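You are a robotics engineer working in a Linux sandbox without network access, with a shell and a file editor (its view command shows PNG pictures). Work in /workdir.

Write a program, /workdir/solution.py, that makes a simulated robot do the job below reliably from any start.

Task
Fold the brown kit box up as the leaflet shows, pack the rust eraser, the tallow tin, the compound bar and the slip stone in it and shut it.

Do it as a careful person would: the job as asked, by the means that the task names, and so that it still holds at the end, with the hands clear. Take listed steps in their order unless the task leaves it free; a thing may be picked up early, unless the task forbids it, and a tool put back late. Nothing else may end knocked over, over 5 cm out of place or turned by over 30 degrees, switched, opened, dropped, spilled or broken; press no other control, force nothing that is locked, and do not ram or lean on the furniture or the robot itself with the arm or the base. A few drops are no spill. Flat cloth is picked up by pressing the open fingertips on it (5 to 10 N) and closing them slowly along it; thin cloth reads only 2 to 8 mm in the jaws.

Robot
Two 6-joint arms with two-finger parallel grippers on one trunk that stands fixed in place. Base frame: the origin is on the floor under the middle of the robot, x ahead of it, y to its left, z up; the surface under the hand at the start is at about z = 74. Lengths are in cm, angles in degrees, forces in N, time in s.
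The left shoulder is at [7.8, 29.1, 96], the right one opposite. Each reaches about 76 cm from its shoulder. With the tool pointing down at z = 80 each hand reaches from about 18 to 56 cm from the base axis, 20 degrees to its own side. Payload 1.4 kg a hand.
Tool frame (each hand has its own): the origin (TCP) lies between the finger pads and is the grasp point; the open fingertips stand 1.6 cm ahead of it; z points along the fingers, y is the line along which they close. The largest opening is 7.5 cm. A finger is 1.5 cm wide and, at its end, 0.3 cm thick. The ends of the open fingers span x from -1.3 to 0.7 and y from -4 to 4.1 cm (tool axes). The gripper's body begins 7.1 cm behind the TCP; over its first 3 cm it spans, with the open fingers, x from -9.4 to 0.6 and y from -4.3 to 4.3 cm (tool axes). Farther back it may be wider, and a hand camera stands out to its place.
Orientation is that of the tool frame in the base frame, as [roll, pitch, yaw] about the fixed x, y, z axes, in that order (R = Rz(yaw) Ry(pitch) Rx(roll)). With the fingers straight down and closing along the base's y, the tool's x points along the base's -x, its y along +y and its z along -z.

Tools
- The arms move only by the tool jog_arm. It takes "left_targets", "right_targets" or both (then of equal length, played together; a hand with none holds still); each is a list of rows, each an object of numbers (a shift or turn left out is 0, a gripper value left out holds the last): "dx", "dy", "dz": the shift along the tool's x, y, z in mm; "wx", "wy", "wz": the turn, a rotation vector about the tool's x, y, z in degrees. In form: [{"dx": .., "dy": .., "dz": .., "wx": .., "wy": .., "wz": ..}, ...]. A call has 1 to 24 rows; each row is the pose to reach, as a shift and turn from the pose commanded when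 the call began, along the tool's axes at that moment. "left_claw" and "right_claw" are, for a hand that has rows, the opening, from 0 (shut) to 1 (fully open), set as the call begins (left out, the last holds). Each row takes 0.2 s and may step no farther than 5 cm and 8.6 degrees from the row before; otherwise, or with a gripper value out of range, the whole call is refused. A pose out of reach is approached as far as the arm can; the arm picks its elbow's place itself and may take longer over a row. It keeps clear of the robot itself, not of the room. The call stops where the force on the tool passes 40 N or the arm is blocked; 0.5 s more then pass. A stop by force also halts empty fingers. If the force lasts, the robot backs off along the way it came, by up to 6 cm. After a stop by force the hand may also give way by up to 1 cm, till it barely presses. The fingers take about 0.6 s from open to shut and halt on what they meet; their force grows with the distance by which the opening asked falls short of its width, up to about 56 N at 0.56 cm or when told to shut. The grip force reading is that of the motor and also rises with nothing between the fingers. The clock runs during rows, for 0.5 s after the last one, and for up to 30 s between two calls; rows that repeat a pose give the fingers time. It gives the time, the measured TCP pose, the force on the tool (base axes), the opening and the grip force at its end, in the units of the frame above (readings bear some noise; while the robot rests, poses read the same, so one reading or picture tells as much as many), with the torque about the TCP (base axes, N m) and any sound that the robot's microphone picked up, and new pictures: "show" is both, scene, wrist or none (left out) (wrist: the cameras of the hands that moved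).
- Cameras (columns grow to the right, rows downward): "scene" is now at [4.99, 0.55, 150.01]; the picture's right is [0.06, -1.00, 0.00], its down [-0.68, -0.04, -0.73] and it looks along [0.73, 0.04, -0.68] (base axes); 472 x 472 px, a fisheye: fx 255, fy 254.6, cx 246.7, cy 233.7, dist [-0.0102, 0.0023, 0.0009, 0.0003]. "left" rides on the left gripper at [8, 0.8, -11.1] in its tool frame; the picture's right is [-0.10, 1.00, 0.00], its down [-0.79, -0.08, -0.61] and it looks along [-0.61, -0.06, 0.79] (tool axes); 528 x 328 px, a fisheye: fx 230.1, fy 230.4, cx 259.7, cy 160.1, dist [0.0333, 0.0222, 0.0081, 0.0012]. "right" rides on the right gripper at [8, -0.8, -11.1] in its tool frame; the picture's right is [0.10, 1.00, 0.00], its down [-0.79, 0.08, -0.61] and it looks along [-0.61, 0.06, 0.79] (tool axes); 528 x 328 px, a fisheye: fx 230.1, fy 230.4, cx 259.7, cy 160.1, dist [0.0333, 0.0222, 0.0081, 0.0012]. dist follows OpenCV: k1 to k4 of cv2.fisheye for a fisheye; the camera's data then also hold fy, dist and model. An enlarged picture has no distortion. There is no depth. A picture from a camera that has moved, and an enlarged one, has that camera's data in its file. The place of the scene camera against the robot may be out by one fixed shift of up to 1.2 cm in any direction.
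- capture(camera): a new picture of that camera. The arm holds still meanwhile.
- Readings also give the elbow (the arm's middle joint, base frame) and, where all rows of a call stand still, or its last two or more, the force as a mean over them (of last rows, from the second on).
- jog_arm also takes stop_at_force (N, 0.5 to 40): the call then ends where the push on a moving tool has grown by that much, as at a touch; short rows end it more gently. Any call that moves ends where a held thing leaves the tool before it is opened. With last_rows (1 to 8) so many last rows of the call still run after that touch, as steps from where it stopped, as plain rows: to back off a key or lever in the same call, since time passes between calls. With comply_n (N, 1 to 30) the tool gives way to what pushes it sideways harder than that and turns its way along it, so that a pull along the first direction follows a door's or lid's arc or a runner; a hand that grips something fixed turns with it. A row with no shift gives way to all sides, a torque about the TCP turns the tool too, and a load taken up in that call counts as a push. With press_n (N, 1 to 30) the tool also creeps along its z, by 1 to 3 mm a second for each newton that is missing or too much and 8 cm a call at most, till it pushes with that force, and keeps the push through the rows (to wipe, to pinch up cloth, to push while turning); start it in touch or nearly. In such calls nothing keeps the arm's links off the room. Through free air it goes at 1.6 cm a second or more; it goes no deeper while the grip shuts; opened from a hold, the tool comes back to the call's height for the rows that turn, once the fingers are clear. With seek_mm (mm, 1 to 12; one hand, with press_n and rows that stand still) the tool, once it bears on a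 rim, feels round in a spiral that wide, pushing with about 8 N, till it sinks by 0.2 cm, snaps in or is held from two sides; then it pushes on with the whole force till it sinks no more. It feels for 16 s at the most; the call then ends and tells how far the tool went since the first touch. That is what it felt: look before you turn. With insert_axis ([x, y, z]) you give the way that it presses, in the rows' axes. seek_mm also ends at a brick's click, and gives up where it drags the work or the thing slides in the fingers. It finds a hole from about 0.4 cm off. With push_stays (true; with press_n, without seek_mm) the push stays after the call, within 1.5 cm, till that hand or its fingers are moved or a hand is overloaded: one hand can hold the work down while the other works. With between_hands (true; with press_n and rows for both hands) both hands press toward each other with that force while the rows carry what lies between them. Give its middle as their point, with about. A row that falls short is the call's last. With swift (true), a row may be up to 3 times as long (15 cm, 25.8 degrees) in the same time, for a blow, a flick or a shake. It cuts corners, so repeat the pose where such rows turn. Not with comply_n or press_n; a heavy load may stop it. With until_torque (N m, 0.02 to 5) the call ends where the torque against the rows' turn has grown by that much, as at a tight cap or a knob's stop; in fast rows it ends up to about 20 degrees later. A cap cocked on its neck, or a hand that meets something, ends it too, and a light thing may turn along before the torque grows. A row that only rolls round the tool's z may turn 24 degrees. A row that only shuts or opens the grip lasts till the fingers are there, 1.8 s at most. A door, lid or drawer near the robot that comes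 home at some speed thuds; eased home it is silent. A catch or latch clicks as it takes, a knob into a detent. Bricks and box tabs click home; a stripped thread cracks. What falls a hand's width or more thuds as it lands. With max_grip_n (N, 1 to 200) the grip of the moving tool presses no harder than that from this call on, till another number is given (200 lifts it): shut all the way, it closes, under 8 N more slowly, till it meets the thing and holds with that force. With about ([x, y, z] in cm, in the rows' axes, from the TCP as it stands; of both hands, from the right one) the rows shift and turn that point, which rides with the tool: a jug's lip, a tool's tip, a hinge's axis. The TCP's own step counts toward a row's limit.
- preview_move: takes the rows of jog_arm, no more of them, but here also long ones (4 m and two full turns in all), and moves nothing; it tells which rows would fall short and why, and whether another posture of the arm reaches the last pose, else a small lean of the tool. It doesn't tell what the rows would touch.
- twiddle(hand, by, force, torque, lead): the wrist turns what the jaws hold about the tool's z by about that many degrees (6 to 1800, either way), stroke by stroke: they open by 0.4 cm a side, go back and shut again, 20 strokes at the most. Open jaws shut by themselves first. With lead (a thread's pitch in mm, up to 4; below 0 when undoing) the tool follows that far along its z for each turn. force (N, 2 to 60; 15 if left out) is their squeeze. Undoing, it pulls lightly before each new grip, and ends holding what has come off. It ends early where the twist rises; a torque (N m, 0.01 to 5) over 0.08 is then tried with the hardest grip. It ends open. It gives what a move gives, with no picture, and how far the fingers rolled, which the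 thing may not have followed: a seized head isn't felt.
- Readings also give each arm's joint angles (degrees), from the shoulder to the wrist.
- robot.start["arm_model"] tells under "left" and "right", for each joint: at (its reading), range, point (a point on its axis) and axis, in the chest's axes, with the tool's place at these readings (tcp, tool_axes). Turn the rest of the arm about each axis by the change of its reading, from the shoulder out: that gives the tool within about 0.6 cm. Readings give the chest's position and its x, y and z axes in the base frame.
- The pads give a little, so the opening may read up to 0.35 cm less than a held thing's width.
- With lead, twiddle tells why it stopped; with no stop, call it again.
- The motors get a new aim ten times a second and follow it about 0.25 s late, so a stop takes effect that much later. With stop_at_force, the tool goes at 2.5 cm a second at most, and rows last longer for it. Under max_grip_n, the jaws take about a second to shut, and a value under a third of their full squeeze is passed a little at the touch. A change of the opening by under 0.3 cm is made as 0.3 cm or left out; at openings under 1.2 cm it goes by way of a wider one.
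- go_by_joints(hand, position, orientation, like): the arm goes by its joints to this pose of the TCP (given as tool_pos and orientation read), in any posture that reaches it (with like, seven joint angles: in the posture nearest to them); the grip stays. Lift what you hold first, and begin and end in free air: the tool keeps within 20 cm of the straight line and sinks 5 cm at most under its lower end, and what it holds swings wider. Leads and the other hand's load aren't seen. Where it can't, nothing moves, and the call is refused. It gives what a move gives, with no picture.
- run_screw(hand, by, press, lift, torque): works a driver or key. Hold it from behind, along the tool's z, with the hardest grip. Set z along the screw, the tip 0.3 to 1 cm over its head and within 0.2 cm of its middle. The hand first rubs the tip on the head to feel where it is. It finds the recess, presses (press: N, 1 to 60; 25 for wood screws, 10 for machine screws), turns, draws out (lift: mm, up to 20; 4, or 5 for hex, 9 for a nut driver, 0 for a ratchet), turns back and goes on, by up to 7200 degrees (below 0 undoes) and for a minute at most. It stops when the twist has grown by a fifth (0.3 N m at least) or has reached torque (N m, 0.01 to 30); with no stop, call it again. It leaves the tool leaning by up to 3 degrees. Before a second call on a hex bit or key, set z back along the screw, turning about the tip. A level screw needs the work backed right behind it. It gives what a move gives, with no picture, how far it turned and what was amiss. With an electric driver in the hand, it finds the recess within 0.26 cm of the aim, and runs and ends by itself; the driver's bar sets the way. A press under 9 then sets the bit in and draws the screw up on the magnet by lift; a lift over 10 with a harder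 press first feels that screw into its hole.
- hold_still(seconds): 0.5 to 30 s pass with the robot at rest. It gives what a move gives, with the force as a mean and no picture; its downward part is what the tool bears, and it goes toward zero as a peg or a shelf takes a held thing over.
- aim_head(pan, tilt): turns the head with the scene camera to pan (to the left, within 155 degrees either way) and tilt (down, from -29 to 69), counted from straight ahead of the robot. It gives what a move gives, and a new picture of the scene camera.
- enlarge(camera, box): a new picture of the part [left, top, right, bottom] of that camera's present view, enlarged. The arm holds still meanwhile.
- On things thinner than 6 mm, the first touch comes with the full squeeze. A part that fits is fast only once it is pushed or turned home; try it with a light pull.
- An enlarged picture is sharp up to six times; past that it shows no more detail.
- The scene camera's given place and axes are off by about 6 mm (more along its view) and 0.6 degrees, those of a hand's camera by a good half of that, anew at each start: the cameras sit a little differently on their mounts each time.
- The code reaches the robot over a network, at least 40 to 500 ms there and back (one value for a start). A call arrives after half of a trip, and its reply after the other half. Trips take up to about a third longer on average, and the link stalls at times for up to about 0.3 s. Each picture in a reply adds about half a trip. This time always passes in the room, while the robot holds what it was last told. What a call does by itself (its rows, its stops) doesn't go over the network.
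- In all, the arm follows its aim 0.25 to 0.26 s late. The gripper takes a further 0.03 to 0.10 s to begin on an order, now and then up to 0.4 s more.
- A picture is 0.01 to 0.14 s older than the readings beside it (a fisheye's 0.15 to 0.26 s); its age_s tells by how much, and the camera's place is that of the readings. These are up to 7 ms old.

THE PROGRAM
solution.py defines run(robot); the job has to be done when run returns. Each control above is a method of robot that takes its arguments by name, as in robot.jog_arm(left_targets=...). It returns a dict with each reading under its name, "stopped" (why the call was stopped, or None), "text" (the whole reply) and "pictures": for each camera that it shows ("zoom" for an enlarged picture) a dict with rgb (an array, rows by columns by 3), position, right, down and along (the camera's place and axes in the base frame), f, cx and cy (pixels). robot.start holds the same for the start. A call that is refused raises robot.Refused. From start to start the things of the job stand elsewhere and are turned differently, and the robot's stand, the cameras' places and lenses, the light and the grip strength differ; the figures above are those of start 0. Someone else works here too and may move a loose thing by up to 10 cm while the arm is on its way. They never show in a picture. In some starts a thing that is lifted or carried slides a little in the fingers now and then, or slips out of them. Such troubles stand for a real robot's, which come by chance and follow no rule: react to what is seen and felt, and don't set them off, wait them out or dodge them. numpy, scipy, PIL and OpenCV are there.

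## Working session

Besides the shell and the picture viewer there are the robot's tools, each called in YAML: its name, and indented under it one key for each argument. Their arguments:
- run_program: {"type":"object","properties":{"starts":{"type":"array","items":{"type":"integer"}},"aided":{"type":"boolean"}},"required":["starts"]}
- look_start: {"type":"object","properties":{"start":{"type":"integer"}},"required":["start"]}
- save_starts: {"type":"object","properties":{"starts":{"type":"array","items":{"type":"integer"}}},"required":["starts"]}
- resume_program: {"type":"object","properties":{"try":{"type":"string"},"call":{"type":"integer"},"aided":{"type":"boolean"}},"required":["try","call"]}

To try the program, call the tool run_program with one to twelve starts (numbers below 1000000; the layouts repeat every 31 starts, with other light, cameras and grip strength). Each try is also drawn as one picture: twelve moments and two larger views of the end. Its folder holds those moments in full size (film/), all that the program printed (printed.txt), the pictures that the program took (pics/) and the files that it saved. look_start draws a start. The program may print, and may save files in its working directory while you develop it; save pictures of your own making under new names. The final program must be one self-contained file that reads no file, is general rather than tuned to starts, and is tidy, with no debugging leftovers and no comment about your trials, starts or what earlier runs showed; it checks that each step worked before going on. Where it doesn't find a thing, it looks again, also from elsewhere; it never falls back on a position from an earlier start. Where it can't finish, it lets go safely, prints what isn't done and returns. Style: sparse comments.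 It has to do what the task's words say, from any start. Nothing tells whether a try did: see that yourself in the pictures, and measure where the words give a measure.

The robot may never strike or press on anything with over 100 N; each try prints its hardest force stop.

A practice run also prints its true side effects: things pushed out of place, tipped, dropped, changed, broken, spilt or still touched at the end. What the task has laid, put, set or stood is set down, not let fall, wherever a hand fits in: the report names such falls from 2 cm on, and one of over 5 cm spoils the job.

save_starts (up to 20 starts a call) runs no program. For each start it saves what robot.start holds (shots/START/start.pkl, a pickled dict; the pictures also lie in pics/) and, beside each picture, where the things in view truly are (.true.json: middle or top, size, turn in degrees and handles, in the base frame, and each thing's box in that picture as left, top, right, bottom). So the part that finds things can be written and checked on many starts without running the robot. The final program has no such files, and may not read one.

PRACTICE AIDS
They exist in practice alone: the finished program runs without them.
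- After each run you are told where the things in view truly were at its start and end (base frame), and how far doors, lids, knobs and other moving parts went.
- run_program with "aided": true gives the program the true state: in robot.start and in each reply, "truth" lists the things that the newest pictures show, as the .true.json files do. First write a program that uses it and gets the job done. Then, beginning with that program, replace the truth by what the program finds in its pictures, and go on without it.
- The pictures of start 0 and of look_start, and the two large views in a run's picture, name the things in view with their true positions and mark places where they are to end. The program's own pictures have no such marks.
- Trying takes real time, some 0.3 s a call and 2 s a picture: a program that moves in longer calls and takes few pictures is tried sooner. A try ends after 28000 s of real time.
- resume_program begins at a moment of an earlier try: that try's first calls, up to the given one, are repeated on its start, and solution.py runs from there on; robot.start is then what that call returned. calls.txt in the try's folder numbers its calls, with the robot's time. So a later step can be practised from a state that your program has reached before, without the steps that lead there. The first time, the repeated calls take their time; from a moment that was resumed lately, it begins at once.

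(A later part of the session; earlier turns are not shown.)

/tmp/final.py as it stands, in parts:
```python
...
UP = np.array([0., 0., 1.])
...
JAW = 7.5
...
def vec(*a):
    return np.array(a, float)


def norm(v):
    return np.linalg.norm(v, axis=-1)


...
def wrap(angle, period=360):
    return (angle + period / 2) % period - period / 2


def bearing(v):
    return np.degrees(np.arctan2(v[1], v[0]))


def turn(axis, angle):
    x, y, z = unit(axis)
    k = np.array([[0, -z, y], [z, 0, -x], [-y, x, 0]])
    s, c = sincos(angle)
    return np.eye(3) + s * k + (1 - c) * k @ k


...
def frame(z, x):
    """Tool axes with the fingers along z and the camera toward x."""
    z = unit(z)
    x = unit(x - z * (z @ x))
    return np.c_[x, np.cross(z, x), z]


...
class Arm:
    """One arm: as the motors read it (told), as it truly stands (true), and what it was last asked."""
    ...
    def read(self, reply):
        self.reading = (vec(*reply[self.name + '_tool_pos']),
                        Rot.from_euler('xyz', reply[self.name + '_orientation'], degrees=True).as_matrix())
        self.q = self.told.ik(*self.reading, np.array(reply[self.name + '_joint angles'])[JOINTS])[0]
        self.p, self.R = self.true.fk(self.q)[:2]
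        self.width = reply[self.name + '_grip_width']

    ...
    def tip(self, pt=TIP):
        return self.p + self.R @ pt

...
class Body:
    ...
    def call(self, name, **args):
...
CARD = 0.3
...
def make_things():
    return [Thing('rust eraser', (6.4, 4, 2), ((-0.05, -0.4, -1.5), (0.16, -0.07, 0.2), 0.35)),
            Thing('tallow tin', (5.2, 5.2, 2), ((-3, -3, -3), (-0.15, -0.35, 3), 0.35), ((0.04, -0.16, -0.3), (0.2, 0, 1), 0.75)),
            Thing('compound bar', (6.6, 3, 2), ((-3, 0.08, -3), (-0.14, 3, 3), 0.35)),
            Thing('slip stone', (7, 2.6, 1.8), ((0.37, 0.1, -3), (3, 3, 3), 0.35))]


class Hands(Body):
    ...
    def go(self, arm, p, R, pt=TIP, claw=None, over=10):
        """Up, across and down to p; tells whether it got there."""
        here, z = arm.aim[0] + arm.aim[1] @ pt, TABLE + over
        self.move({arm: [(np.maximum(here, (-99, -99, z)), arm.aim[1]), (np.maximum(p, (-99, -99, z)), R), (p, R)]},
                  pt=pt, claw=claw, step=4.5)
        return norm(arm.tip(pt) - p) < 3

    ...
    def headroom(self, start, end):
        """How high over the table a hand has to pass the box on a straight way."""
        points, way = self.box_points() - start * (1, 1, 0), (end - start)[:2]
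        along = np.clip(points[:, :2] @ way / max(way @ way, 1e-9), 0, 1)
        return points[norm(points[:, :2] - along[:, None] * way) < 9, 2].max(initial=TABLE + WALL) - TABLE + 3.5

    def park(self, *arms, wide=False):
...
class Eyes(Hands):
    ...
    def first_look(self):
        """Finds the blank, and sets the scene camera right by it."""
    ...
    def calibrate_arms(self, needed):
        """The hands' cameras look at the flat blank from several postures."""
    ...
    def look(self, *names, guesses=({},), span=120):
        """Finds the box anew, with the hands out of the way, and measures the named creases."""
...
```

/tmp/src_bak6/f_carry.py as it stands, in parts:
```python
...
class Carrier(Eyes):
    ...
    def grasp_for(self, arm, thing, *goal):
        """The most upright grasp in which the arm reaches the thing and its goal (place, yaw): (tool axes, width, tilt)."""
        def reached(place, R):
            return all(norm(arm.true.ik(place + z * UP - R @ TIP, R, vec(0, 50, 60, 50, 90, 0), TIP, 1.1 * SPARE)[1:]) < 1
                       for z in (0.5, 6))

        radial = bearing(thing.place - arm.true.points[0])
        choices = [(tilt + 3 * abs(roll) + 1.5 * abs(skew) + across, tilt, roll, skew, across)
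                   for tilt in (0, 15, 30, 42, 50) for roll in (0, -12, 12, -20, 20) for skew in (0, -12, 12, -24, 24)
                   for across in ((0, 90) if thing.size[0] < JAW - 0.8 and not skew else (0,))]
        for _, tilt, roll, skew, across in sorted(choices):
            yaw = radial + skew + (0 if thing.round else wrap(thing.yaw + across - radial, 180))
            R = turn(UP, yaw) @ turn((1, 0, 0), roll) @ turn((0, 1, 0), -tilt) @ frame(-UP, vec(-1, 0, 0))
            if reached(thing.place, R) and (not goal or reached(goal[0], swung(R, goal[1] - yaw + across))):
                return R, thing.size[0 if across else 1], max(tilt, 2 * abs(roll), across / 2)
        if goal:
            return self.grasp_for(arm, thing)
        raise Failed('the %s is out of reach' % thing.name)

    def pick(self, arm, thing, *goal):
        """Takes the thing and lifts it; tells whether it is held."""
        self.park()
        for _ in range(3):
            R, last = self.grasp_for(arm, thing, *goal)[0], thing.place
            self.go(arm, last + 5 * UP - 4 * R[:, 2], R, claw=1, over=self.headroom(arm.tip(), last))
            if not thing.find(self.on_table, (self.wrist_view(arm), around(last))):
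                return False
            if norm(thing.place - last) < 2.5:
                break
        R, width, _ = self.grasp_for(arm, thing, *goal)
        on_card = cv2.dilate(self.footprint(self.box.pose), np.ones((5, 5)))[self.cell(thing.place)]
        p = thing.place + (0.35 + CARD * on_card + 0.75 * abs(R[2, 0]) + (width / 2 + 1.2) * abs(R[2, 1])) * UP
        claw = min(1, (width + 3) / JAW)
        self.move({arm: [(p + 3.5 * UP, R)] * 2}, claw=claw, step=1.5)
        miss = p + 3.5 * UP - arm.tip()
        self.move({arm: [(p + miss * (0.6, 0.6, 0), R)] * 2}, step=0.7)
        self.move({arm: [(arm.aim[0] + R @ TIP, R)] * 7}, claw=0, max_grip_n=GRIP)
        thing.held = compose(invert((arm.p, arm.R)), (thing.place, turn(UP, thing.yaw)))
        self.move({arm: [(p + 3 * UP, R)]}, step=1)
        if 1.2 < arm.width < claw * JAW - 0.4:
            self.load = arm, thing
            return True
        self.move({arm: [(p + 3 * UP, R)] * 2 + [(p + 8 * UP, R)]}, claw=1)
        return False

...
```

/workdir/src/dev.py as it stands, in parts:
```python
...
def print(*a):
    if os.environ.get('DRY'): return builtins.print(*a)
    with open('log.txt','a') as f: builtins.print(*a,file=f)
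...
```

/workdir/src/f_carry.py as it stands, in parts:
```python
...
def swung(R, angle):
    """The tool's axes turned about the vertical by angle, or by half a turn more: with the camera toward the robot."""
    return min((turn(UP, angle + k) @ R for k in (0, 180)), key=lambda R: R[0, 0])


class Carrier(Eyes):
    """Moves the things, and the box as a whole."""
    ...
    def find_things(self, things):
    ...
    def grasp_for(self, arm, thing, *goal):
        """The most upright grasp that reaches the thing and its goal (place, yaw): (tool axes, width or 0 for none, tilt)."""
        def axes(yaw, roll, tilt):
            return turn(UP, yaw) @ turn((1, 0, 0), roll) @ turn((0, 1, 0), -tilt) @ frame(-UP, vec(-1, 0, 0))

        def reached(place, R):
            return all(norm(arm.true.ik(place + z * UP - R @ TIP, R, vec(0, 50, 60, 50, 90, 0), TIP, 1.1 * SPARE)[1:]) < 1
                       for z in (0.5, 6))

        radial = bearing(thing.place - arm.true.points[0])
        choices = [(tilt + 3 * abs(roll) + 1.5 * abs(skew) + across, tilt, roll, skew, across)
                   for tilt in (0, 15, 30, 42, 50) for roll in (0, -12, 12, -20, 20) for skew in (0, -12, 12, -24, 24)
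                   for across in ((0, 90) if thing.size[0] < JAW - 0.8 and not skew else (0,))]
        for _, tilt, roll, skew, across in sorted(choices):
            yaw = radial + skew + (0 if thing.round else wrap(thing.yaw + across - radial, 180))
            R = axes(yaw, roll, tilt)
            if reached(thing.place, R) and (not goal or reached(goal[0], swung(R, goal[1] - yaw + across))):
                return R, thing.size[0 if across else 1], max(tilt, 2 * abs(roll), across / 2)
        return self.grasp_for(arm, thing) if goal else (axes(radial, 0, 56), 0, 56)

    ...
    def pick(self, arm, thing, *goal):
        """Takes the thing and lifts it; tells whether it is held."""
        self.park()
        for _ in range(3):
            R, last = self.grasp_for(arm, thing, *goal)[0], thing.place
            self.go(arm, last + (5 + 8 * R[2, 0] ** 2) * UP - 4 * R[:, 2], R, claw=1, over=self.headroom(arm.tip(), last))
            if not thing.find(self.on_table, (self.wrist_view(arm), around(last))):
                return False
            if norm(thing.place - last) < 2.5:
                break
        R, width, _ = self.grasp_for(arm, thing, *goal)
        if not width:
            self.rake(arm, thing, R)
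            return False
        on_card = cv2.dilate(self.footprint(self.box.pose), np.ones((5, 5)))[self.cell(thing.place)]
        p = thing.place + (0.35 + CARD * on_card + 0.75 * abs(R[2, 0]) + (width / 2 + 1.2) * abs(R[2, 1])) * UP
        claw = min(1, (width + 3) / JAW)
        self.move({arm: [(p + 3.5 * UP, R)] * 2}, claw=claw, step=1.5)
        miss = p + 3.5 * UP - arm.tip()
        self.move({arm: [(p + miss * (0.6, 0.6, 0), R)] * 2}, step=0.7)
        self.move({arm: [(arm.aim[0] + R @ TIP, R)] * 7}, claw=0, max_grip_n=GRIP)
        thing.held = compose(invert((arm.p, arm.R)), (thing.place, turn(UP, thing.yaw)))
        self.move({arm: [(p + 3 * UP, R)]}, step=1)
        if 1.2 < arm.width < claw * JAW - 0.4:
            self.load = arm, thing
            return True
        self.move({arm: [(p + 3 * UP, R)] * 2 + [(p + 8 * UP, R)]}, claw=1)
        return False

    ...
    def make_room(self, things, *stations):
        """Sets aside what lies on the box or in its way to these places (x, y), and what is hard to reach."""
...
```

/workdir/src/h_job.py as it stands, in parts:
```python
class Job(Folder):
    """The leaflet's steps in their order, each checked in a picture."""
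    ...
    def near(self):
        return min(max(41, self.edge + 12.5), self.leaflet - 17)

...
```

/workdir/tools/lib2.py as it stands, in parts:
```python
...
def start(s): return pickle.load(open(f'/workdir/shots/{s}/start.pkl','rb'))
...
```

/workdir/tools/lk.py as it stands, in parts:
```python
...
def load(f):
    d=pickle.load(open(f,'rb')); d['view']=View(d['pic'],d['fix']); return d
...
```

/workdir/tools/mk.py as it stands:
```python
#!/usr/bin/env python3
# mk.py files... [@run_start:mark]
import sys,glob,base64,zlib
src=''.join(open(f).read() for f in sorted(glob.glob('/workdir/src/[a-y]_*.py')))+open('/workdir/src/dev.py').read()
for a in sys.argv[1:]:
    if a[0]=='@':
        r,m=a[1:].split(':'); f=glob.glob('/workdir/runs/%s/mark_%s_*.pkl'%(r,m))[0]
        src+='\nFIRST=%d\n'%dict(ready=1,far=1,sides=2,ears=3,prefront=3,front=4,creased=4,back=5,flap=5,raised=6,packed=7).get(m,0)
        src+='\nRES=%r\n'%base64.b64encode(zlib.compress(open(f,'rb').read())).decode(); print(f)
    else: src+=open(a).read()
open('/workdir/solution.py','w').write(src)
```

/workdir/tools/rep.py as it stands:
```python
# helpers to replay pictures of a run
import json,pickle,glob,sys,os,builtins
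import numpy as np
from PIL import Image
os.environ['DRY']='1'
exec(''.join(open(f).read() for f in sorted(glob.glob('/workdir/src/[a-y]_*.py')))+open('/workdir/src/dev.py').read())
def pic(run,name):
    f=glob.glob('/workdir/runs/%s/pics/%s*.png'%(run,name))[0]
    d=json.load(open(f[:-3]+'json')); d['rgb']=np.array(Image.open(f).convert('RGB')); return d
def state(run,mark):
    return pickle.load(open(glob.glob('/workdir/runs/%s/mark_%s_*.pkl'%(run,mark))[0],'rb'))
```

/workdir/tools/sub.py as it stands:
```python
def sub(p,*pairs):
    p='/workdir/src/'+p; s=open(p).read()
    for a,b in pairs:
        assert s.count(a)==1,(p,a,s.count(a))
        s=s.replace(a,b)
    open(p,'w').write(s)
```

run_program:
  starts: [625]
  aided: true

```text
start 625: the program ran to its end; ended at 78 s after 40 calls; force stops 0; side effects: none; picture: runs/087_start625/film.png
truly, at the start (base frame, cm): brown kit box middle [52.1, 3.3, 74.1], turned 23.0 degrees; rust eraser middle [73.7, 44.6, 75.0], turned 52.0 degrees; brown kit box inside top [52.0, 3.5, 74.3], turned 23.0 degrees; tallow tin middle [54.4, -45.9, 75.0], turned 108.0 degrees; compound bar middle [44.1, 33.0, 75.3], turned 144.0 degrees; slip stone middle [68.3, -43.2, 74.9], turned 129.0 degrees; brown kit box left back ear middle [36.3, 8.8, 74.1], turned to 0.0 degrees (shut 90.0, open 0.0); brown kit box left lid wing middle [32.8, 19.8, 74.1], turned to 0.0 degrees (shut 90.0, open 0.0); brown kit box lid middle [43.3, 23.9, 74.1], turned to -0.0 degrees (shut 90.0, open 0.0); brown kit box back wall middle [47.6, 13.9, 74.1], turned to 0.0 degrees (shut 90.0, open 0.0); brown kit box left side middle [40.7, -1.5, 74.1], turned to 0.0 degrees (shut 90.0, open 0.0); brown kit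 box lid flap middle [39.2, 33.5, 74.1], turned to 0.0 degrees (shut 90.0, open 0.0); brown kit box right lid wing middle [53.6, 28.7, 74.1], turned to 0.0 degrees (shut 90.0, open 0.0); brown kit box right back ear middle [59.1, 18.6, 74.1], turned to 0.0 degrees (shut 90.0, open 0.0); brown kit box left front ear middle [45.1, -11.9, 74.1], turned to 0.0 degrees (shut 90.0, open 0.0); brown kit box front wall middle [56.6, -7.2, 74.1], turned to -0.0 degrees (shut 90.0, open 0.0)
truly, at the end (base frame, cm): brown kit box middle [52.1, 3.3, 74.1], turned 23.0 degrees; rust eraser middle [73.7, 44.6, 75.0], turned 52.0 degrees; brown kit box inside top [52.0, 3.5, 74.3], turned 23.0 degrees; tallow tin middle [54.4, -45.9, 75.0], turned 108.0 degrees; compound bar middle [44.1, 33.0, 75.3], turned 144.0 degrees; slip stone middle [68.3, -43.2, 74.9], turned 129.0 degrees; brown kit box lid flap middle [39.2, 33.5, 74.1], turned to 0.0 degrees (shut 90.0, open 0.0); brown kit box left lid wing middle [32.8, 19.8, 74.1], turned to 0.0 degrees (shut 90.0, open 0.0); brown kit box lid middle [43.3, 23.9, 74.1], turned to -0.0 degrees (shut 90.0, open 0.0); brown kit box right lid wing middle [53.6, 28.7, 74.1], turned to 0.0 degrees (shut 90.0, open 0.0); brown kit box left back ear middle [36.3, 8.8, 74.1], turned to 0.0 degrees (shut 90.0, open 0.0); brown kit box back wall middle [47.6, 13.9, 74.1], turned to 0.0 degrees (shut 90.0, open 0.0); brown kit box left front ear middle [45.1, -11.9, 74.1], turned to 0.0 degrees (shut 90.0, open 0.0); brown kit box right back ear middle [59.1, 18.6, 74.1], turned to 0.0 degrees (shut 90.0, open 0.0)
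truly, parts that move: brown kit box left back ear turns from 90 (shut) to 0 (open) degrees: 0 at the start, 0 to 0 on the way, 0 at the end; brown kit box left lid wing turns from 90 (shut) to 0 (open) degrees: 0 at the start, 0 to 0 on the way, 0 at the end; brown kit box lid turns from 90 (shut) to 0 (open) degrees: -0 at the start, -0 to -0 on the way, -0 at the end; brown kit box back wall turns from 90 (shut) to 0 (open) degrees: 0 at the start, 0 to 0 on the way, 0 at the end; brown kit box left side turns from 90 (shut) to 0 (open) degrees: 0 at the start, 0 to 0 on the way, 0 at the end; brown kit box lid flap turns from 90 (shut) to 0 (open) degrees: 0 at the start, 0 to 0 on the way, 0 at the end; brown kit box right lid wing turns from 90 (shut) to 0 (open) degrees: 0 at the start, 0 to 0 on the way, 0 at the end; brown kit box right back ear turns from 90 (shut) to 0 (open) degrees: 0 at the start, 0 to 0 on the way, 0 at the end
True [73.7 45.6 74. ] [75.4 46.  74. ] 51
True [73.7 45.6 74. ] [75.4 45.7 74. ] 51
rust eraser [75.4 45.7 74. ] [73.7, 44.6, 75.0] 52.0 -> [73.7, 44.6, 75.0] 52.0 0 calls 8 (np.float64(4.0), 50)
True [ 68.5 -42.   74. ] [ 69.5 -42.   74. ] 141
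True [ 68.5 -42.   74. ] [ 69.2 -42.   74. ] 135
slip stone [ 69.2 -42.   74. ] [68.3, -43.2, 74.9] 129.0 -> [68.3, -43.2, 74.9] 129.0 0 calls 8 (np.float64(2.6), 50)
```

```bash
cd /workdir && cut -c1-200 runs/087_start625/log.txt
```

```text
[16] look (52.1 4.3 23) q=0.90 :  | 52.1 3.3 23 
[22] rake [-0.6 -0.1  3. ] l at [37.2 28.9  3. ] off [-0.   0.   0.3] F [ 2.2 -0.4 -5.7] w 0.0
[23] drag 3.3 [-11.7  63.2  70.8 -13.7  91.7  -2.5] l at [34.7 29.4  2.7] off [-0.5  0.1 -0.3] F [ 1.2 -0.4 -8.2] w 0.0
[24] drag 2.8 [-11.8  59.6  81.6 -18.6  91.6  -2.5] l at [31.5 30.   0.7] off [-1.3  0.3 -1.9] F [-0.9  0.  -5.5] w 0.0
[25] drag 1.5 [-11.7  56.2  92.9 -30.1  91.6  -2.4] l at [29.5 30.4  0.6] off [ 0.1  0.1 -0.1] F [-1.8  0.2 -6.7] w 0.0
[34] rake [-1.  -0.   2.7] r at [ -3.7 -48.9   2.7] off [-0.5  0.   0.2] F [ 3.4 -2.3 -7.5] w 0.0
[35] drag 3.3 [-12.6  56.   91.4 -20.1  88.4  -3. ] r at [ -6.5 -47.1   0.8] off [-1.2  0.6 -1.8] F [-2.2  1.7 -5. ] w 0.0
[36] drag 2.0 [-12.6  52.8 101.6 -29.6  88.4  -3. ] r at [ -8.4 -45.7   0.7] off [-0.3  0.1 -0.1] F [ 1.  -0.5 -9.6] w 0.0
[37] drag 1.6 [-12.6  49.9 108.1 -33.1  88.4  -3. ] r at [-10.2 -44.4   0.6] off [-0.2  0.1 -0.1] F [  1.5  -0.9 -10.1] w 0.0
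```

```bash
cd /workdir && cp /tmp/src_bak6/f_carry.py src/f_carry.py && python3 - <<'EOF'
exec(open('tools/sub.py').read())
sub('f_carry.py',
('''        """The most upright grasp in which the arm reaches the thing and its goal (place, yaw): (tool axes, width, tilt)."""
''','''        """The most upright grasp that reaches the thing and its goal (place, yaw): (tool axes, width, tilt, place gripped)."""
'''),
('''        choices = [(tilt + 3 * abs(roll) + 1.5 * abs(skew) + across, tilt, roll, skew, across)
                   for tilt in (0, 15, 30, 42, 50) for roll in (0, -12, 12, -20, 20) for skew in (0, -12, 12, -24, 24)
                   for across in ((0, 90) if thing.size[0] < JAW - 0.8 and not skew else (0,))]
        for _, tilt, roll, skew, across in sorted(choices):
            yaw = radial + skew + (0 if thing.round else wrap(thing.yaw + across - radial, 180))
            R = turn(UP, yaw) @ turn((1, 0, 0), roll) @ turn((0, 1, 0), -tilt) @ frame(-UP, vec(-1, 0, 0))
            if reached(thing.place, R) and (not goal or reached(goal[0], swung(R, goal[1] - yaw + across))):
                return R, thing.size[0 if across else 1], max(tilt, 2 * abs(roll), across / 2)
''','''        choices = [(tilt + 3 * abs(roll) + 1.5 * abs(skew) + across + 130 * short + 20 * (tilt > 50), tilt, roll, skew, across, short)
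                   for tilt in (0, 15, 30, 42, 50, 55) for roll in (0, -12, 12, -20, 20) for skew in (0, -12, 12, -24, 24)
                   for across in ((0, 90) if thing.size[0] < JAW - 0.8 and not skew else (0,))
                   for short in ((0, 0.25) if tilt > 50 and not thing.round else (0,))]
        for _, tilt, roll, skew, across, short in sorted(choices):
            yaw = radial + skew + (0 if thing.round else wrap(thing.yaw + across - radial, 180))
            R = turn(UP, yaw) @ turn((1, 0, 0), roll) @ turn((0, 1, 0), -tilt) @ frame(-UP, vec(-1, 0, 0))
            place = thing.place - short * thing.size[1 if across else 0] * turn(UP, yaw - skew)[:, 0]
            if reached(place, R) and (not goal or reached(goal[0], swung(R, goal[1] - yaw + across))):
                return R, thing.size[0 if across else 1], max(tilt, 2 * abs(roll), across / 2), place
'''),
('''            self.go(arm, last + 5 * UP - 4 * R[:, 2], R, claw=1, over=self.headroom(arm.tip(), last))
''','''            self.go(arm, last + (5 + 7 * R[2, 0] ** 2) * UP - 4 * R[:, 2], R, claw=1, over=self.headroom(arm.tip(), last))
'''),
('''        R, width, _ = self.grasp_for(arm, thing, *goal)
''','''        R, width, tilt, p = self.grasp_for(arm, thing, *goal)
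        print('grasp', thing.name, thing.place, tilt, p, R[2])  #D
'''),
('''        p = thing.place + (0.35 + CARD * on_card + 0.75 * abs(R[2, 0]) + (width / 2 + 1.2) * abs(R[2, 1])) * UP
''','''        p = p + (0.35 + CARD * on_card + 0.75 * abs(R[2, 0]) + (width / 2 + 1.2) * abs(R[2, 1])) * UP
'''))
EOF
cat > /tmp/reach.py <<'EOF'
exec(open('/workdir/tools/rep.py').read())
import time
st=pickle.load(open('/workdir/shots/5/start.pkl','rb'))
arm=Arm('left',st['arm_model']['left'],vec(*st['chest position']))
T=make_things()
for t in (T[0],T[3],T[1]):
  print(t.name)
  for rel in (0,20,40,60,80):
    out=[]
    for d in (62,66,68,69,70,71,72,73):
        t.place=vec(6+d*np.cos(0.2),30+d*np.sin(0.2),74); t.yaw=11.5+rel
        t0=time.time()
        try:
            R,w,tilt,p=Carrier.grasp_for(None,arm,t)
            out.append('%d: t%2d r%3d s%3d w%.0f%s'%(d,np.degrees(np.arcsin(-R[2,0]/np.hypot(R[2,0],R[2,2]))),np.degrees(np.arcsin(R[2,1])),wrap(bearing(R[:,1])-90-t.yaw,90),w,'S' if norm(p-t.place)>0 else ' '))
        except Failed: out.append('%d: -- %.1fs'%(d,time.time()-t0)); break
    print(rel,' | '.join(out))
    if t.round: break
EOF
python3 /tmp/reach.py
```

```text
rust eraser
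0 62: t42 r  0 s  0 w4  | 66: t42 r  0 s  0 w4  | 68: t50 r  0 s  0 w4  | 69: t50 r  0 s  0 w4  | 70: t55 r  0 s  0 w4  | 71: t55 r  0 s  0 w4S | 72: t55 r  0 s  0 w4S | 73: t55 r-20 s 24 w4S
20 62: t42 r  0 s  0 w4  | 66: t50 r  0 s  0 w4  | 68: t50 r  0 s  0 w4  | 69: t55 r  0 s  0 w4  | 70: t55 r  0 s-11 w4  | 71: t55 r  0 s  0 w4S | 72: t55 r-12 s  0 w4S | 73: t55 r-20 s  0 w4S
40 62: t42 r  0 s  0 w4  | 66: t50 r  0 s-12 w4  | 68: t50 r  0 s-23 w4  | 69: t50 r-12 s-12 w4  | 70: t50 r-20 s-12 w4  | 71: t55 r  0 s-23 w4S | 72: t55 r-12 s-23 w4S | 73: -- 2.5s
60 62: t50 r  0 s-12 w4  | 66: t50 r-12 s-12 w4  | 68: t50 r-12 s-24 w4  | 69: t50 r-20 s-23 w4  | 70: t55 r-20 s-23 w4  | 71: t55 r-20 s-23 w4S | 72: t55 r 20 s  0 w6S | 73: -- 2.7s
80 62: t29 r-20 s-12 w4  | 66: t42 r-20 s-24 w4  | 68: t50 r  0 s  0 w6  | 69: t55 r  0 s  0 w6  | 70: t55 r  0 s  0 w6  | 71: t55 r  0 s  0 w6S | 72: t55 r 20 s  0 w6S | 73: -- 3.0s
slip stone
0 62: t42 r  0 s  0 w3  | 66: t42 r  0 s  0 w3  | 68: t50 r  0 s  0 w3  | 69: t50 r  0 s  0 w3  | 70: t55 r  0 s  0 w3  | 71: t55 r  0 s  0 w3S | 72: t55 r  0 s  0 w3S | 73: t55 r-20 s 12 w3S
20 62: t42 r  0 s  0 w3  | 66: t50 r  0 s  0 w3  | 68: t50 r  0 s  0 w3  | 69: t55 r  0 s  0 w3  | 70: t55 r  0 s-11 w3  | 71: t55 r  0 s  0 w3S | 72: t55 r  0 s-11 w3S | 73: t55 r-20 s  0 w3S
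40 62: t42 r  0 s  0 w3  | 66: t50 r  0 s-12 w3  | 68: t50 r  0 s-23 w3  | 69: t50 r-12 s-12 w3  | 70: t50 r-20 s-12 w3  | 71: t55 r  0 s-23 w3S | 72: t55 r-12 s-23 w3S | 73: -- 2.0s
60 62: t50 r  0 s-12 w3  | 66: t50 r-12 s-12 w3  | 68: t50 r-12 s-24 w3  | 69: t50 r-20 s-23 w3  | 70: t55 r-20 s-23 w3  | 71: t55 r-20 s-23 w3S | 72: -- 2.0s
80 62: t29 r-20 s-12 w3  | 66: t42 r-20 s-24 w3  | 68: -- 1.2s
tallow tin
0 62: t42 r  0 s  0 w5  | 66: t42 r  0 s  0 w5  | 68: t50 r  0 s  0 w5  | 69: t50 r  0 s  0 w5  | 70: t55 r  0 s  0 w5  | 71: t55 r-12 s 11 w5  | 72: -- 1.4s
```

```bash
cd /workdir && python3 - <<'EOF'
exec(open('tools/sub.py').read())
sub('f_carry.py',
('''        choices = [(tilt + 3 * abs(roll) + 1.5 * abs(skew) + across + 130 * short + 20 * (tilt > 50), tilt, roll, skew, across, short)
                   for tilt in (0, 15, 30, 42, 50, 55) for roll in (0, -12, 12, -20, 20) for skew in (0, -12, 12, -24, 24)
''','''        choices = [(tilt + 20 * (tilt > 50) + roll ** 2 / 4 + abs(skew) + skew ** 2 / 40 + across + 130 * short,
                    tilt, roll, skew, across, short)
                   for tilt in (0, 15, 30, 42, 50, 55) for roll in (0, -12, 12, -20, 20) for skew in range(-36, 37, 12)
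'''),
('(width / 2 + 1.2) * abs(R[2, 1])','(width / 2 + 0.5) * abs(R[2, 1])'))
EOF
sed -i 's/wrap(bearing(R\[:,1\])-90-t.yaw,90)/wrap(bearing(R[:,1])-90-t.yaw,90)/' /tmp/reach.py; python3 /tmp/reach.py
cat > /tmp/t_prep.py <<'EOF'

def run(robot):
    job=Job(robot)
    job.first_look(); job.find_things(job.things); job.calibrate_arms(3); job.look()
    job.y = -6 * job.box.lid
    job.make_room(job.things, (min(41, job.leaflet - 20), job.y), (job.near(), job.y))
    job.park(wide=True); job.call('capture',camera='scene')
EOF
python3 tools/mk.py /tmp/t_prep.py
```

```text
rust eraser
0 62: t42 r  0 s  0 w4  | 66: t42 r  0 s  0 w4  | 68: t50 r  0 s  0 w4  | 69: t50 r  0 s  0 w4  | 70: t55 r  0 s  0 w4  | 71: t55 r  0 s  0 w4S | 72: t55 r  0 s  0 w4S | 73: t55 r-20 s 24 w4S
20 62: t42 r  0 s  0 w4  | 66: t50 r  0 s  0 w4  | 68: t50 r  0 s  0 w4  | 69: t55 r  0 s  0 w4  | 70: t55 r  0 s-11 w4  | 71: t55 r  0 s  0 w4S | 72: t55 r-12 s  0 w4S | 73: t55 r-20 s  0 w4S
40 62: t42 r  0 s  0 w4  | 66: t50 r  0 s-12 w4  | 68: t50 r  0 s-23 w4  | 69: t50 r-12 s-12 w4  | 70: t55 r-12 s-12 w4  | 71: t55 r  0 s-23 w4S | 72: t55 r-12 s-23 w4S | 73: -- 3.3s
60 62: t50 r  0 s-12 w4  | 66: t50 r-12 s-12 w4  | 68: t50 r-12 s-24 w4  | 69: t55 r  0 s-36 w4  | 70: t55 r-12 s-36 w4  | 71: t55 r-12 s-36 w4S | 72: t55 r-20 s-36 w4S | 73: -- 3.5s
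80 62: t42 r-12 s-24 w4  | 66: t50 r  0 s  0 w6  | 68: t50 r  0 s  0 w6  | 69: t55 r  0 s  0 w6  | 70: t55 r  0 s  0 w6  | 71: t55 r  0 s  0 w6S | 72: t55 r 20 s  0 w6S | 73: -- 3.9s
slip stone
0 62: t42 r  0 s  0 w3  | 66: t42 r  0 s  0 w3  | 68: t50 r  0 s  0 w3  | 69: t50 r  0 s  0 w3  | 70: t55 r  0 s  0 w3  | 71: t55 r  0 s  0 w3S | 72: t55 r  0 s  0 w3S | 73: t55 r-20 s 12 w3S
20 62: t42 r  0 s  0 w3  | 66: t50 r  0 s  0 w3  | 68: t50 r  0 s  0 w3  | 69: t55 r  0 s  0 w3  | 70: t55 r  0 s-11 w3  | 71: t55 r  0 s  0 w3S | 72: t55 r  0 s-11 w3S | 73: t55 r-20 s  0 w3S
40 62: t42 r  0 s  0 w3  | 66: t50 r  0 s-12 w3  | 68: t50 r  0 s-23 w3  | 69: t50 r-12 s-12 w3  | 70: t55 r-12 s-12 w3  | 71: t55 r  0 s-23 w3S | 72: t55 r-12 s-23 w3S | 73: -- 2.7s
60 62: t50 r  0 s-12 w3  | 66: t50 r-12 s-12 w3  | 68: t50 r-12 s-24 w3  | 69: t55 r  0 s-36 w3  | 70: t55 r-12 s-36 w3  | 71: t55 r-12 s-36 w3S | 72: t55 r-20 s-36 w3S | 73: -- 3.1s
80 62: t42 r-12 s-24 w3  | 66: t50 r-12 s-36 w3  | 68: t55 r-12 s-36 w3  | 69: t50 r-20 s-36 w3  | 70: -- 2.4s
tallow tin
0 62: t42 r  0 s  0 w5  | 66: t42 r  0 s  0 w5  | 68: t50 r  0 s  0 w5  | 69: t50 r  0 s  0 w5  | 70: t55 r  0 s  0 w5  | 71: t55 r-12 s 11 w5  | 72: -- 2.0s
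```

run_program:
  starts: [625,5,36,13,14,10]
  aided: true

```text
start 625: the program ran to its end; ended at 162 s after 78 calls; force stops 0; side effects: none; picture: runs/088_start625/film.png
truly, at the start (base frame, cm): brown kit box middle [52.1, 3.3, 74.1], turned 23.0 degrees; rust eraser middle [73.7, 44.6, 75.0], turned 52.0 degrees; brown kit box inside top [52.0, 3.5, 74.3], turned 23.0 degrees; tallow tin middle [54.4, -45.9, 75.0], turned 108.0 degrees; compound bar middle [44.1, 33.0, 75.3], turned 144.0 degrees; slip stone middle [68.3, -43.2, 74.9], turned 129.0 degrees; brown kit box left back ear middle [36.3, 8.8, 74.1], turned to 0.0 degrees (shut 90.0, open 0.0); brown kit box left lid wing middle [32.8, 19.8, 74.1], turned to 0.0 degrees (shut 90.0, open 0.0); brown kit box lid middle [43.3, 23.9, 74.1], turned to -0.0 degrees (shut 90.0, open 0.0); brown kit box back wall middle [47.6, 13.9, 74.1], turned to 0.0 degrees (shut 90.0, open 0.0); brown kit box left side middle [40.7, -1.5, 74.1], turned to 0.0 degrees (shut 90.0, open 0.0); brown kit box lid flap middle [39.2, 33.5, 74.1], turned to 0.0 degrees (shut 90.0, open 0.0); brown kit box right lid wing middle [53.6, 28.7, 74.1], turned to 0.0 degrees (shut 90.0, open 0.0); brown kit box right back ear middle [59.1, 18.6, 74.1], turned to 0.0 degrees (shut 90.0, open 0.0); brown kit box left front ear middle [45.1, -11.9, 74.1], turned to 0.0 degrees (shut 90.0, open 0.0); brown kit box front wall middle [56.6, -7.2, 74.1], turned to -0.0 degrees (shut 90.0, open 0.0)
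truly, at the end (base frame, cm): brown kit box middle [52.1, 3.3, 74.1], turned 23.0 degrees; rust eraser middle [52.7, 43.3, 75.0], turned -8.0 degrees; brown kit box inside top [52.0, 3.5, 74.3], turned 23.0 degrees; tallow tin middle [54.4, -45.9, 75.0], turned 108.0 degrees; compound bar middle [42.2, 47.3, 75.0], turned -153.0 degrees; slip stone middle [49.7, -36.5, 74.9], turned 171.0 degrees; brown kit box lid flap middle [39.2, 33.5, 74.1], turned to -0.0 degrees (shut 90.0, open 0.0); brown kit box left lid wing middle [32.8, 19.8, 74.2], turned to -0.0 degrees (shut 90.0, open 0.0); post cap middle [46.5, 70.0, 74.8], turned -90.0 degrees
truly, parts that move: brown kit box left back ear turns from 90 (shut) to 0 (open) degrees: 0 at the start, 0 to 0 on the way, 0 at the end; brown kit box left lid wing turns from 90 (shut) to 0 (open) degrees: 0 at the start, 0 to 0 on the way, -0 at the end; brown kit box lid turns from 90 (shut) to 0 (open) degrees: -0 at the start, -0 to -0 on the way, 0 at the end; brown kit box back wall turns from 90 (shut) to 0 (open) degrees: 0 at the start, 0 to 0 on the way, 0 at the end; brown kit box left side turns from 90 (shut) to 0 (open) degrees: 0 at the start, 0 to 0 on the way, -0 at the end; brown kit box lid flap turns from 90 (shut) to 0 (open) degrees: 0 at the start, 0 to 0 on the way, -0 at the end; brown kit box right lid wing turns from 90 (shut) to 0 (open) degrees: 0 at the start, 0 to 0 on the way, 0 at the end; brown kit box right back ear turns from 90 (shut) to 0 (open) degrees: 0 at the start, 0 to 0 on the way, 0 at the end

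start 5: the program ran to its end; ended at 115 s after 55 calls; force stops 0; side effects: none; picture: runs/088_start5/film.png
truly, at the start (base frame, cm): brown kit box middle [52.1, 3.3, 74.1], turned 23.0 degrees; rust eraser middle [73.7, 44.6, 75.0], turned 52.0 degrees; brown kit box inside top [52.0, 3.5, 74.3], turned 23.0 degrees; tallow tin middle [54.4, -45.9, 75.0], turned 108.0 degrees; compound bar middle [44.1, 33.0, 75.3], turned 144.0 degrees; slip stone middle [68.3, -43.2, 74.9], turned 129.0 degrees; brown kit box left lid wing middle [32.8, 19.8, 74.1], turned to 0.0 degrees (shut 90.0, open 0.0); brown kit box left back ear middle [36.3, 8.8, 74.1], turned to 0.0 degrees (shut 90.0, open 0.0); brown kit box lid middle [43.3, 23.9, 74.1], turned to -0.0 degrees (shut 90.0, open 0.0); brown kit box back wall middle [47.6, 13.9, 74.1], turned to 0.0 degrees (shut 90.0, open 0.0); brown kit box left side middle [40.7, -1.5, 74.1], turned to 0.0 degrees (shut 90.0, open 0.0); brown kit box lid flap middle [39.2, 33.5, 74.1], turned to 0.0 degrees (shut 90.0, open 0.0); brown kit box right lid wing middle [53.6, 28.7, 74.1], turned to 0.0 degrees (shut 90.0, open 0.0); brown kit box right back ear middle [59.1, 18.6, 74.1], turned to 0.0 degrees (shut 90.0, open 0.0); brown kit box left front ear middle [45.1, -11.9, 74.1], turned to 0.0 degrees (shut 90.0, open 0.0); brown kit box right side middle [63.5, 8.2, 74.1], turned to -0.0 degrees (shut 90.0, open 0.0)
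truly, at the end (base frame, cm): brown kit box middle [52.1, 3.3, 74.1], turned 23.0 degrees; rust eraser middle [52.0, 44.4, 75.0], turned 8.0 degrees; brown kit box inside top [52.0, 3.5, 74.3], turned 23.0 degrees; tallow tin middle [54.4, -45.9, 75.0], turned 108.0 degrees; compound bar middle [42.3, 47.2, 75.0], turned -153.0 degrees; slip stone middle [50.7, -35.8, 74.9], turned 172.0 degrees; brown kit box lid flap middle [39.2, 33.5, 74.1], turned to 0.0 degrees (shut 90.0, open 0.0); brown kit box left lid wing middle [32.8, 19.8, 74.1], turned to -0.0 degrees (shut 90.0, open 0.0)
truly, parts that move: brown kit box left lid wing turns from 90 (shut) to 0 (open) degrees: 0 at the start, 0 to 0 on the way, -0 at the end; brown kit box left back ear turns from 90 (shut) to 0 (open) degrees: 0 at the start, 0 to 0 on the way, 0 at the end; brown kit box lid turns from 90 (shut) to 0 (open) degrees: -0 at the start, -0 to -0 on the way, -0 at the end; brown kit box back wall turns from 90 (shut) to 0 (open) degrees: 0 at the start, 0 to 0 on the way, 0 at the end; brown kit box left side turns from 90 (shut) to 0 (open) degrees: 0 at the start, 0 to 0 on the way, 0 at the end; brown kit box lid flap turns from 90 (shut) to 0 (open) degrees: 0 at the start, 0 to 0 on the way, 0 at the end; brown kit box right lid wing turns from 90 (shut) to 0 (open) degrees: 0 at the start, 0 to 0 on the way, 0 at the end; brown kit box right back ear turns from 90 (shut) to 0 (open) degrees: 0 at the start, 0 to 0 on the way, 0 at the end

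start 36: the program ran to its end; ended at 132 s after 63 calls; force stops 0; side effects: none; picture: runs/088_start36/film.png
truly, at the start (base frame, cm): brown kit box middle [52.1, 3.3, 74.1], turned 23.0 degrees; rust eraser middle [73.7, 44.6, 75.0], turned 52.0 degrees; brown kit box inside top [52.0, 3.5, 74.3], turned 23.0 degrees; tallow tin middle [54.4, -45.9, 75.0], turned 108.0 degrees; compound bar middle [44.1, 33.0, 75.3], turned 144.0 degrees; slip stone middle [68.3, -43.2, 74.9], turned 129.0 degrees; brown kit box left lid wing middle [32.8, 19.8, 74.1], turned to 0.0 degrees (shut 90.0, open 0.0); brown kit box left back ear middle [36.3, 8.8, 74.1], turned to 0.0 degrees (shut 90.0, open 0.0); brown kit box lid middle [43.3, 23.9, 74.1], turned to -0.0 degrees (shut 90.0, open 0.0); brown kit box back wall middle [47.6, 13.9, 74.1], turned to 0.0 degrees (shut 90.0, open 0.0); brown kit box lid flap middle [39.2, 33.5, 74.1], turned to 0.0 degrees (shut 90.0, open 0.0); brown kit box left side middle [40.7, -1.5, 74.1], turned to 0.0 degrees (shut 90.0, open 0.0); brown kit box right lid wing middle [53.6, 28.7, 74.1], turned to 0.0 degrees (shut 90.0, open 0.0); brown kit box right back ear middle [59.1, 18.6, 74.1], turned to 0.0 degrees (shut 90.0, open 0.0); brown kit box right side middle [63.5, 8.2, 74.1], turned to -0.0 degrees (shut 90.0, open 0.0); brown kit box left front ear middle [45.1, -11.9, 74.1], turned to 0.0 degrees (shut 90.0, open 0.0)
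truly, at the end (base frame, cm): brown kit box middle [52.1, 3.3, 74.1], turned 23.0 degrees; rust eraser middle [52.0, 44.1, 75.0], turned -6.0 degrees; brown kit box inside top [52.0, 3.5, 74.3], turned 23.0 degrees; tallow tin middle [54.4, -45.9, 75.0], turned 108.0 degrees; compound bar middle [41.8, 47.1, 75.0], turned -153.0 degrees; slip stone middle [50.6, -36.1, 74.9], turned 171.0 degrees; brown kit box lid flap middle [39.2, 33.5, 74.1], turned to 0.0 degrees (shut 90.0, open 0.0); brown kit box left lid wing middle [32.8, 19.8, 74.1], turned to -0.0 degrees (shut 90.0, open 0.0); post cap middle [46.5, 70.0, 74.8], turned -90.0 degrees
truly, parts that move: brown kit box left lid wing turns from 90 (shut) to 0 (open) degrees: 0 at the start, 0 to 0 on the way, -0 at the end; brown kit box left back ear turns from 90 (shut) to 0 (open) degrees: 0 at the start, 0 to 0 on the way, 0 at the end; brown kit box lid turns from 90 (shut) to 0 (open) degrees: -0 at the start, -0 to -0 on the way, -0 at the end; brown kit box back wall turns from 90 (shut) to 0 (open) degrees: 0 at the start, 0 to 0 on the way, 0 at the end; brown kit box lid flap turns from 90 (shut) to 0 (open) degrees: 0 at the start, 0 to 0 on the way, 0 at the end; brown kit box left side turns from 90 (shut) to 0 (open) degrees: 0 at the start, 0 to 0 on the way, 0 at the end; brown kit box right lid wing turns from 90 (shut) to 0 (open) degrees: 0 at the start, 0 to 0 on the way, 0 at the end; brown kit box right back ear turns from 90 (shut) to 0 (open) degrees: 0 at the start, 0 to 0 on the way, 0 at the end

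start 13: the program ran to its end; ended at 89 s after 41 calls; force stops 0; side effects: none; picture: runs/088_start13/film.png
truly, at the start (base frame, cm): brown kit box middle [50.7, -5.5, 74.1], turned 37.0 degrees; rust eraser middle [70.8, 36.3, 75.0], turned -75.0 degrees; brown kit box inside top [50.6, -5.4, 74.3], turned 37.0 degrees; tallow tin middle [41.0, -49.2, 75.0], turned 79.0 degrees; compound bar middle [45.0, 32.5, 75.0], turned -118.0 degrees; slip stone middle [56.4, -40.4, 74.9], turned 26.0 degrees; brown kit box left lid wing middle [28.0, 5.8, 74.1], turned to 0.0 degrees (shut 90.0, open 0.0); brown kit box lid middle [37.3, 12.3, 74.1], turned to -0.0 degrees (shut 90.0, open 0.0); brown kit box lid flap middle [31.0, 20.7, 74.1], turned to 0.0 degrees (shut 90.0, open 0.0); brown kit box back wall middle [43.9, 3.6, 74.1], turned to -0.0 degrees (shut 90.0, open 0.0); brown kit box left back ear middle [34.1, -4.0, 74.1], turned to 0.0 degrees (shut 90.0, open 0.0); brown kit box right lid wing middle [46.2, 19.4, 74.1], turned to 0.0 degrees (shut 90.0, open 0.0); brown kit box right back ear middle [53.9, 11.0, 74.1], turned to 0.0 degrees (shut 90.0, open 0.0); brown kit box left side middle [40.8, -13.0, 74.1], turned to 0.0 degrees (shut 90.0, open 0.0); brown kit box left front ear middle [47.6, -22.0, 74.1], turned to -0.0 degrees (shut 90.0, open 0.0); brown kit box right side middle [60.7, 2.0, 74.1], turned to 0.0 degrees (shut 90.0, open 0.0)
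truly, at the end (base frame, cm): brown kit box middle [50.7, -5.5, 74.1], turned 37.0 degrees; rust eraser middle [52.6, 40.1, 75.0], turned -166.0 degrees; brown kit box inside top [50.6, -5.4, 74.3], turned 37.0 degrees; tallow tin middle [41.0, -49.2, 75.0], turned 79.0 degrees; compound bar middle [42.2, 40.1, 75.0], turned -164.0 degrees; slip stone middle [56.4, -40.4, 74.9], turned 26.0 degrees; walnut rail middle [40.0, 77.0, 74.6], turned -90.0 degrees; brown kit box lid flap middle [31.0, 20.7, 74.1], turned to 0.0 degrees (shut 90.0, open 0.0)
truly, parts that move: brown kit box left lid wing turns from 90 (shut) to 0 (open) degrees: 0 at the start, 0 to 0 on the way, 0 at the end; brown kit box lid turns from 90 (shut) to 0 (open) degrees: -0 at the start, -0 to -0 on the way, -0 at the end; brown kit box lid flap turns from 90 (shut) to 0 (open) degrees: 0 at the start, 0 to 0 on the way, 0 at the end; brown kit box back wall turns from 90 (shut) to 0 (open) degrees: -0 at the start, -0 to -0 on the way, -0 at the end; brown kit box left back ear turns from 90 (shut) to 0 (open) degrees: 0 at the start, 0 to 0 on the way, 0 at the end; brown kit box right lid wing turns from 90 (shut) to 0 (open) degrees: 0 at the start, 0 to 0 on the way, 0 at the end; brown kit box right back ear turns from 90 (shut) to 0 (open) degrees: 0 at the start, 0 to 0 on the way, 0 at the end; brown kit box left side turns from 90 (shut) to 0 (open) degrees: 0 at the start, 0 to 0 on the way, 0 at the end

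start 14: the program ran to its end; ended at 86 s after 41 calls; force stops 0; side effects: none; picture: runs/088_start14/film.png
truly, at the start (base frame, cm): brown kit box middle [47.9, -3.3, 74.1], turned -10.0 degrees; rust eraser middle [46.5, 39.0, 75.0], turned 72.0 degrees; brown kit box inside top [47.9, -3.2, 74.3], turned -10.0 degrees; tallow tin middle [45.2, -41.2, 75.0], turned 40.0 degrees; compound bar middle [50.1, 28.4, 75.3], turned -136.0 degrees; slip stone middle [65.3, -46.5, 74.9], turned -41.0 degrees; brown kit box left back ear middle [37.6, 9.9, 74.1], turned to 0.0 degrees (shut 90.0, open 0.0); brown kit box left side middle [35.7, -1.2, 74.1], turned to 0.0 degrees (shut 90.0, open 0.0); brown kit box left lid wing middle [40.6, 20.9, 74.1], turned to 0.0 degrees (shut 90.0, open 0.0); brown kit box back wall middle [49.8, 7.9, 74.1], turned to 0.0 degrees (shut 90.0, open 0.0); brown kit box left front ear middle [33.8, -12.3, 74.1], turned to 0.0 degrees (shut 90.0, open 0.0); brown kit box lid middle [51.7, 18.7, 74.1], turned to -0.0 degrees (shut 90.0, open 0.0); brown kit box wall top middle [45.4, -17.6, 74.1], turned to 0.0 degrees (shut 90.0, open 0.0); brown kit box inner wall middle [44.9, -20.6, 74.1], turned to 0.0 degrees (shut 90.0, open 0.0); brown kit box front wall middle [46.0, -14.6, 74.1], turned to -0.0 degrees (shut 90.0, open 0.0); brown kit box lid flap middle [53.5, 29.0, 74.1], turned to -0.0 degrees (shut 90.0, open 0.0)
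truly, at the end (base frame, cm): brown kit box middle [47.9, -3.3, 74.1], turned -10.0 degrees; rust eraser middle [46.5, 39.0, 75.0], turned 72.0 degrees; brown kit box inside top [47.9, -3.2, 74.3], turned -10.0 degrees; tallow tin middle [45.2, -41.2, 75.0], turned 40.0 degrees; compound bar middle [37.5, 43.5, 75.0], turned -157.0 degrees; slip stone middle [52.2, -36.2, 74.9], turned -8.0 degrees; post cap middle [41.5, 65.0, 74.8], turned -90.0 degrees; post cap middle [46.7, 65.0, 74.8], turned -90.0 degrees; walnut rail middle [40.0, 77.0, 74.6], turned -90.0 degrees
truly, parts that move: brown kit box left back ear turns from 90 (shut) to 0 (open) degrees: 0 at the start, 0 to 0 on the way, 0 at the end; brown kit box left side turns from 90 (shut) to 0 (open) degrees: 0 at the start, 0 to 0 on the way, 0 at the end; brown kit box left lid wing turns from 90 (shut) to 0 (open) degrees: 0 at the start, 0 to 0 on the way, 0 at the end; brown kit box back wall turns from 90 (shut) to 0 (open) degrees: 0 at the start, 0 to 0 on the way, 0 at the end; brown kit box left front ear turns from 90 (shut) to 0 (open) degrees: 0 at the start, 0 to 0 on the way, 0 at the end; brown kit box lid turns from 90 (shut) to 0 (open) degrees: -0 at the start, -0 to -0 on the way, 0 at the end; brown kit box wall top turns from 90 (shut) to 0 (open) degrees: 0 at the start, 0 to 0 on the way, 0 at the end; brown kit box inner wall turns from 90 (shut) to 0 (open) degrees: 0 at the start, 0 to 0 on the way, 0 at the end

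start 10: the program ran to its end; ended at 139 s after 65 calls; force stops 0; side effects: none; picture: runs/088_start10/film.png
truly, at the start (base frame, cm): brown kit box middle [50.1, -3.7, 74.2], turned 10.0 degrees; rust eraser middle [68.5, 35.0, 75.0], turned 155.0 degrees; brown kit box inside top [50.1, -3.5, 74.3], turned 10.0 degrees; tallow tin middle [33.9, -31.1, 75.0], turned 26.0 degrees; compound bar middle [36.1, 32.2, 75.0], turned -115.0 degrees; slip stone middle [49.2, -29.0, 74.9], turned 53.0 degrees; brown kit box left front ear middle [39.8, -16.9, 74.2], turned to 0.0 degrees (shut 90.0, open 0.0); brown kit box left lid wing middle [35.1, 16.7, 74.2], turned to -0.0 degrees (shut 90.0, open 0.0); brown kit box left back ear middle [36.0, 5.3, 74.2], turned to -0.0 degrees (shut 90.0, open 0.0); brown kit box left side middle [37.9, -5.8, 74.2], turned to -0.0 degrees (shut 90.0, open 0.0); brown kit box front wall middle [52.0, -15.0, 74.2], turned to 0.0 degrees (shut 90.0, open 0.0); brown kit box wall top middle [52.6, -18.0, 74.2], turned to -0.0 degrees (shut 90.0, open 0.0); brown kit box inner wall middle [53.1, -21.0, 74.2], turned to 0.0 degrees (shut 90.0, open 0.0); brown kit box lid middle [46.4, 18.3, 74.2], turned to 0.1 degrees (shut 90.0, open 0.0); brown kit box back wall middle [48.2, 7.6, 74.2], turned to -0.1 degrees (shut 90.0, open 0.0); brown kit box lid flap middle [44.6, 28.6, 74.1], turned to -0.0 degrees (shut 90.0, open 0.0)
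truly, at the end (base frame, cm): brown kit box middle [50.1, -3.7, 74.2], turned 10.0 degrees; rust eraser middle [51.4, 41.8, 75.0], turned -165.0 degrees; brown kit box inside top [50.1, -3.5, 74.3], turned 10.0 degrees; tallow tin middle [34.3, -36.0, 75.0], turned 15.0 degrees; compound bar middle [34.7, 38.9, 75.0], turned -162.0 degrees; slip stone middle [49.1, -36.0, 74.9], turned -8.0 degrees
truly, parts that move: brown kit box left front ear turns from 90 (shut) to 0 (open) degrees: 0 at the start, 0 to 0 on the way, 0 at the end; brown kit box left lid wing turns from 90 (shut) to 0 (open) degrees: -0 at the start, -0 to -0 on the way, -0 at the end; brown kit box left back ear turns from 90 (shut) to 0 (open) degrees: -0 at the start, -0 to -0 on the way, -0 at the end; brown kit box left side turns from 90 (shut) to 0 (open) degrees: -0 at the start, -0 to -0 on the way, -0 at the end; brown kit box front wall turns from 90 (shut) to 0 (open) degrees: 0 at the start, 0 to 0 on the way, 0 at the end; brown kit box wall top turns from 90 (shut) to 0 (open) degrees: -0 at the start, -0 to -0 on the way, -0 at the end; brown kit box inner wall turns from 90 (shut) to 0 (open) degrees: 0 at the start, 0 to 0 on the way, 0 at the end; brown kit box lid turns from 90 (shut) to 0 (open) degrees: 0.1 at the start, 0.1 to 0.1 on the way, 0.1 at the end
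```

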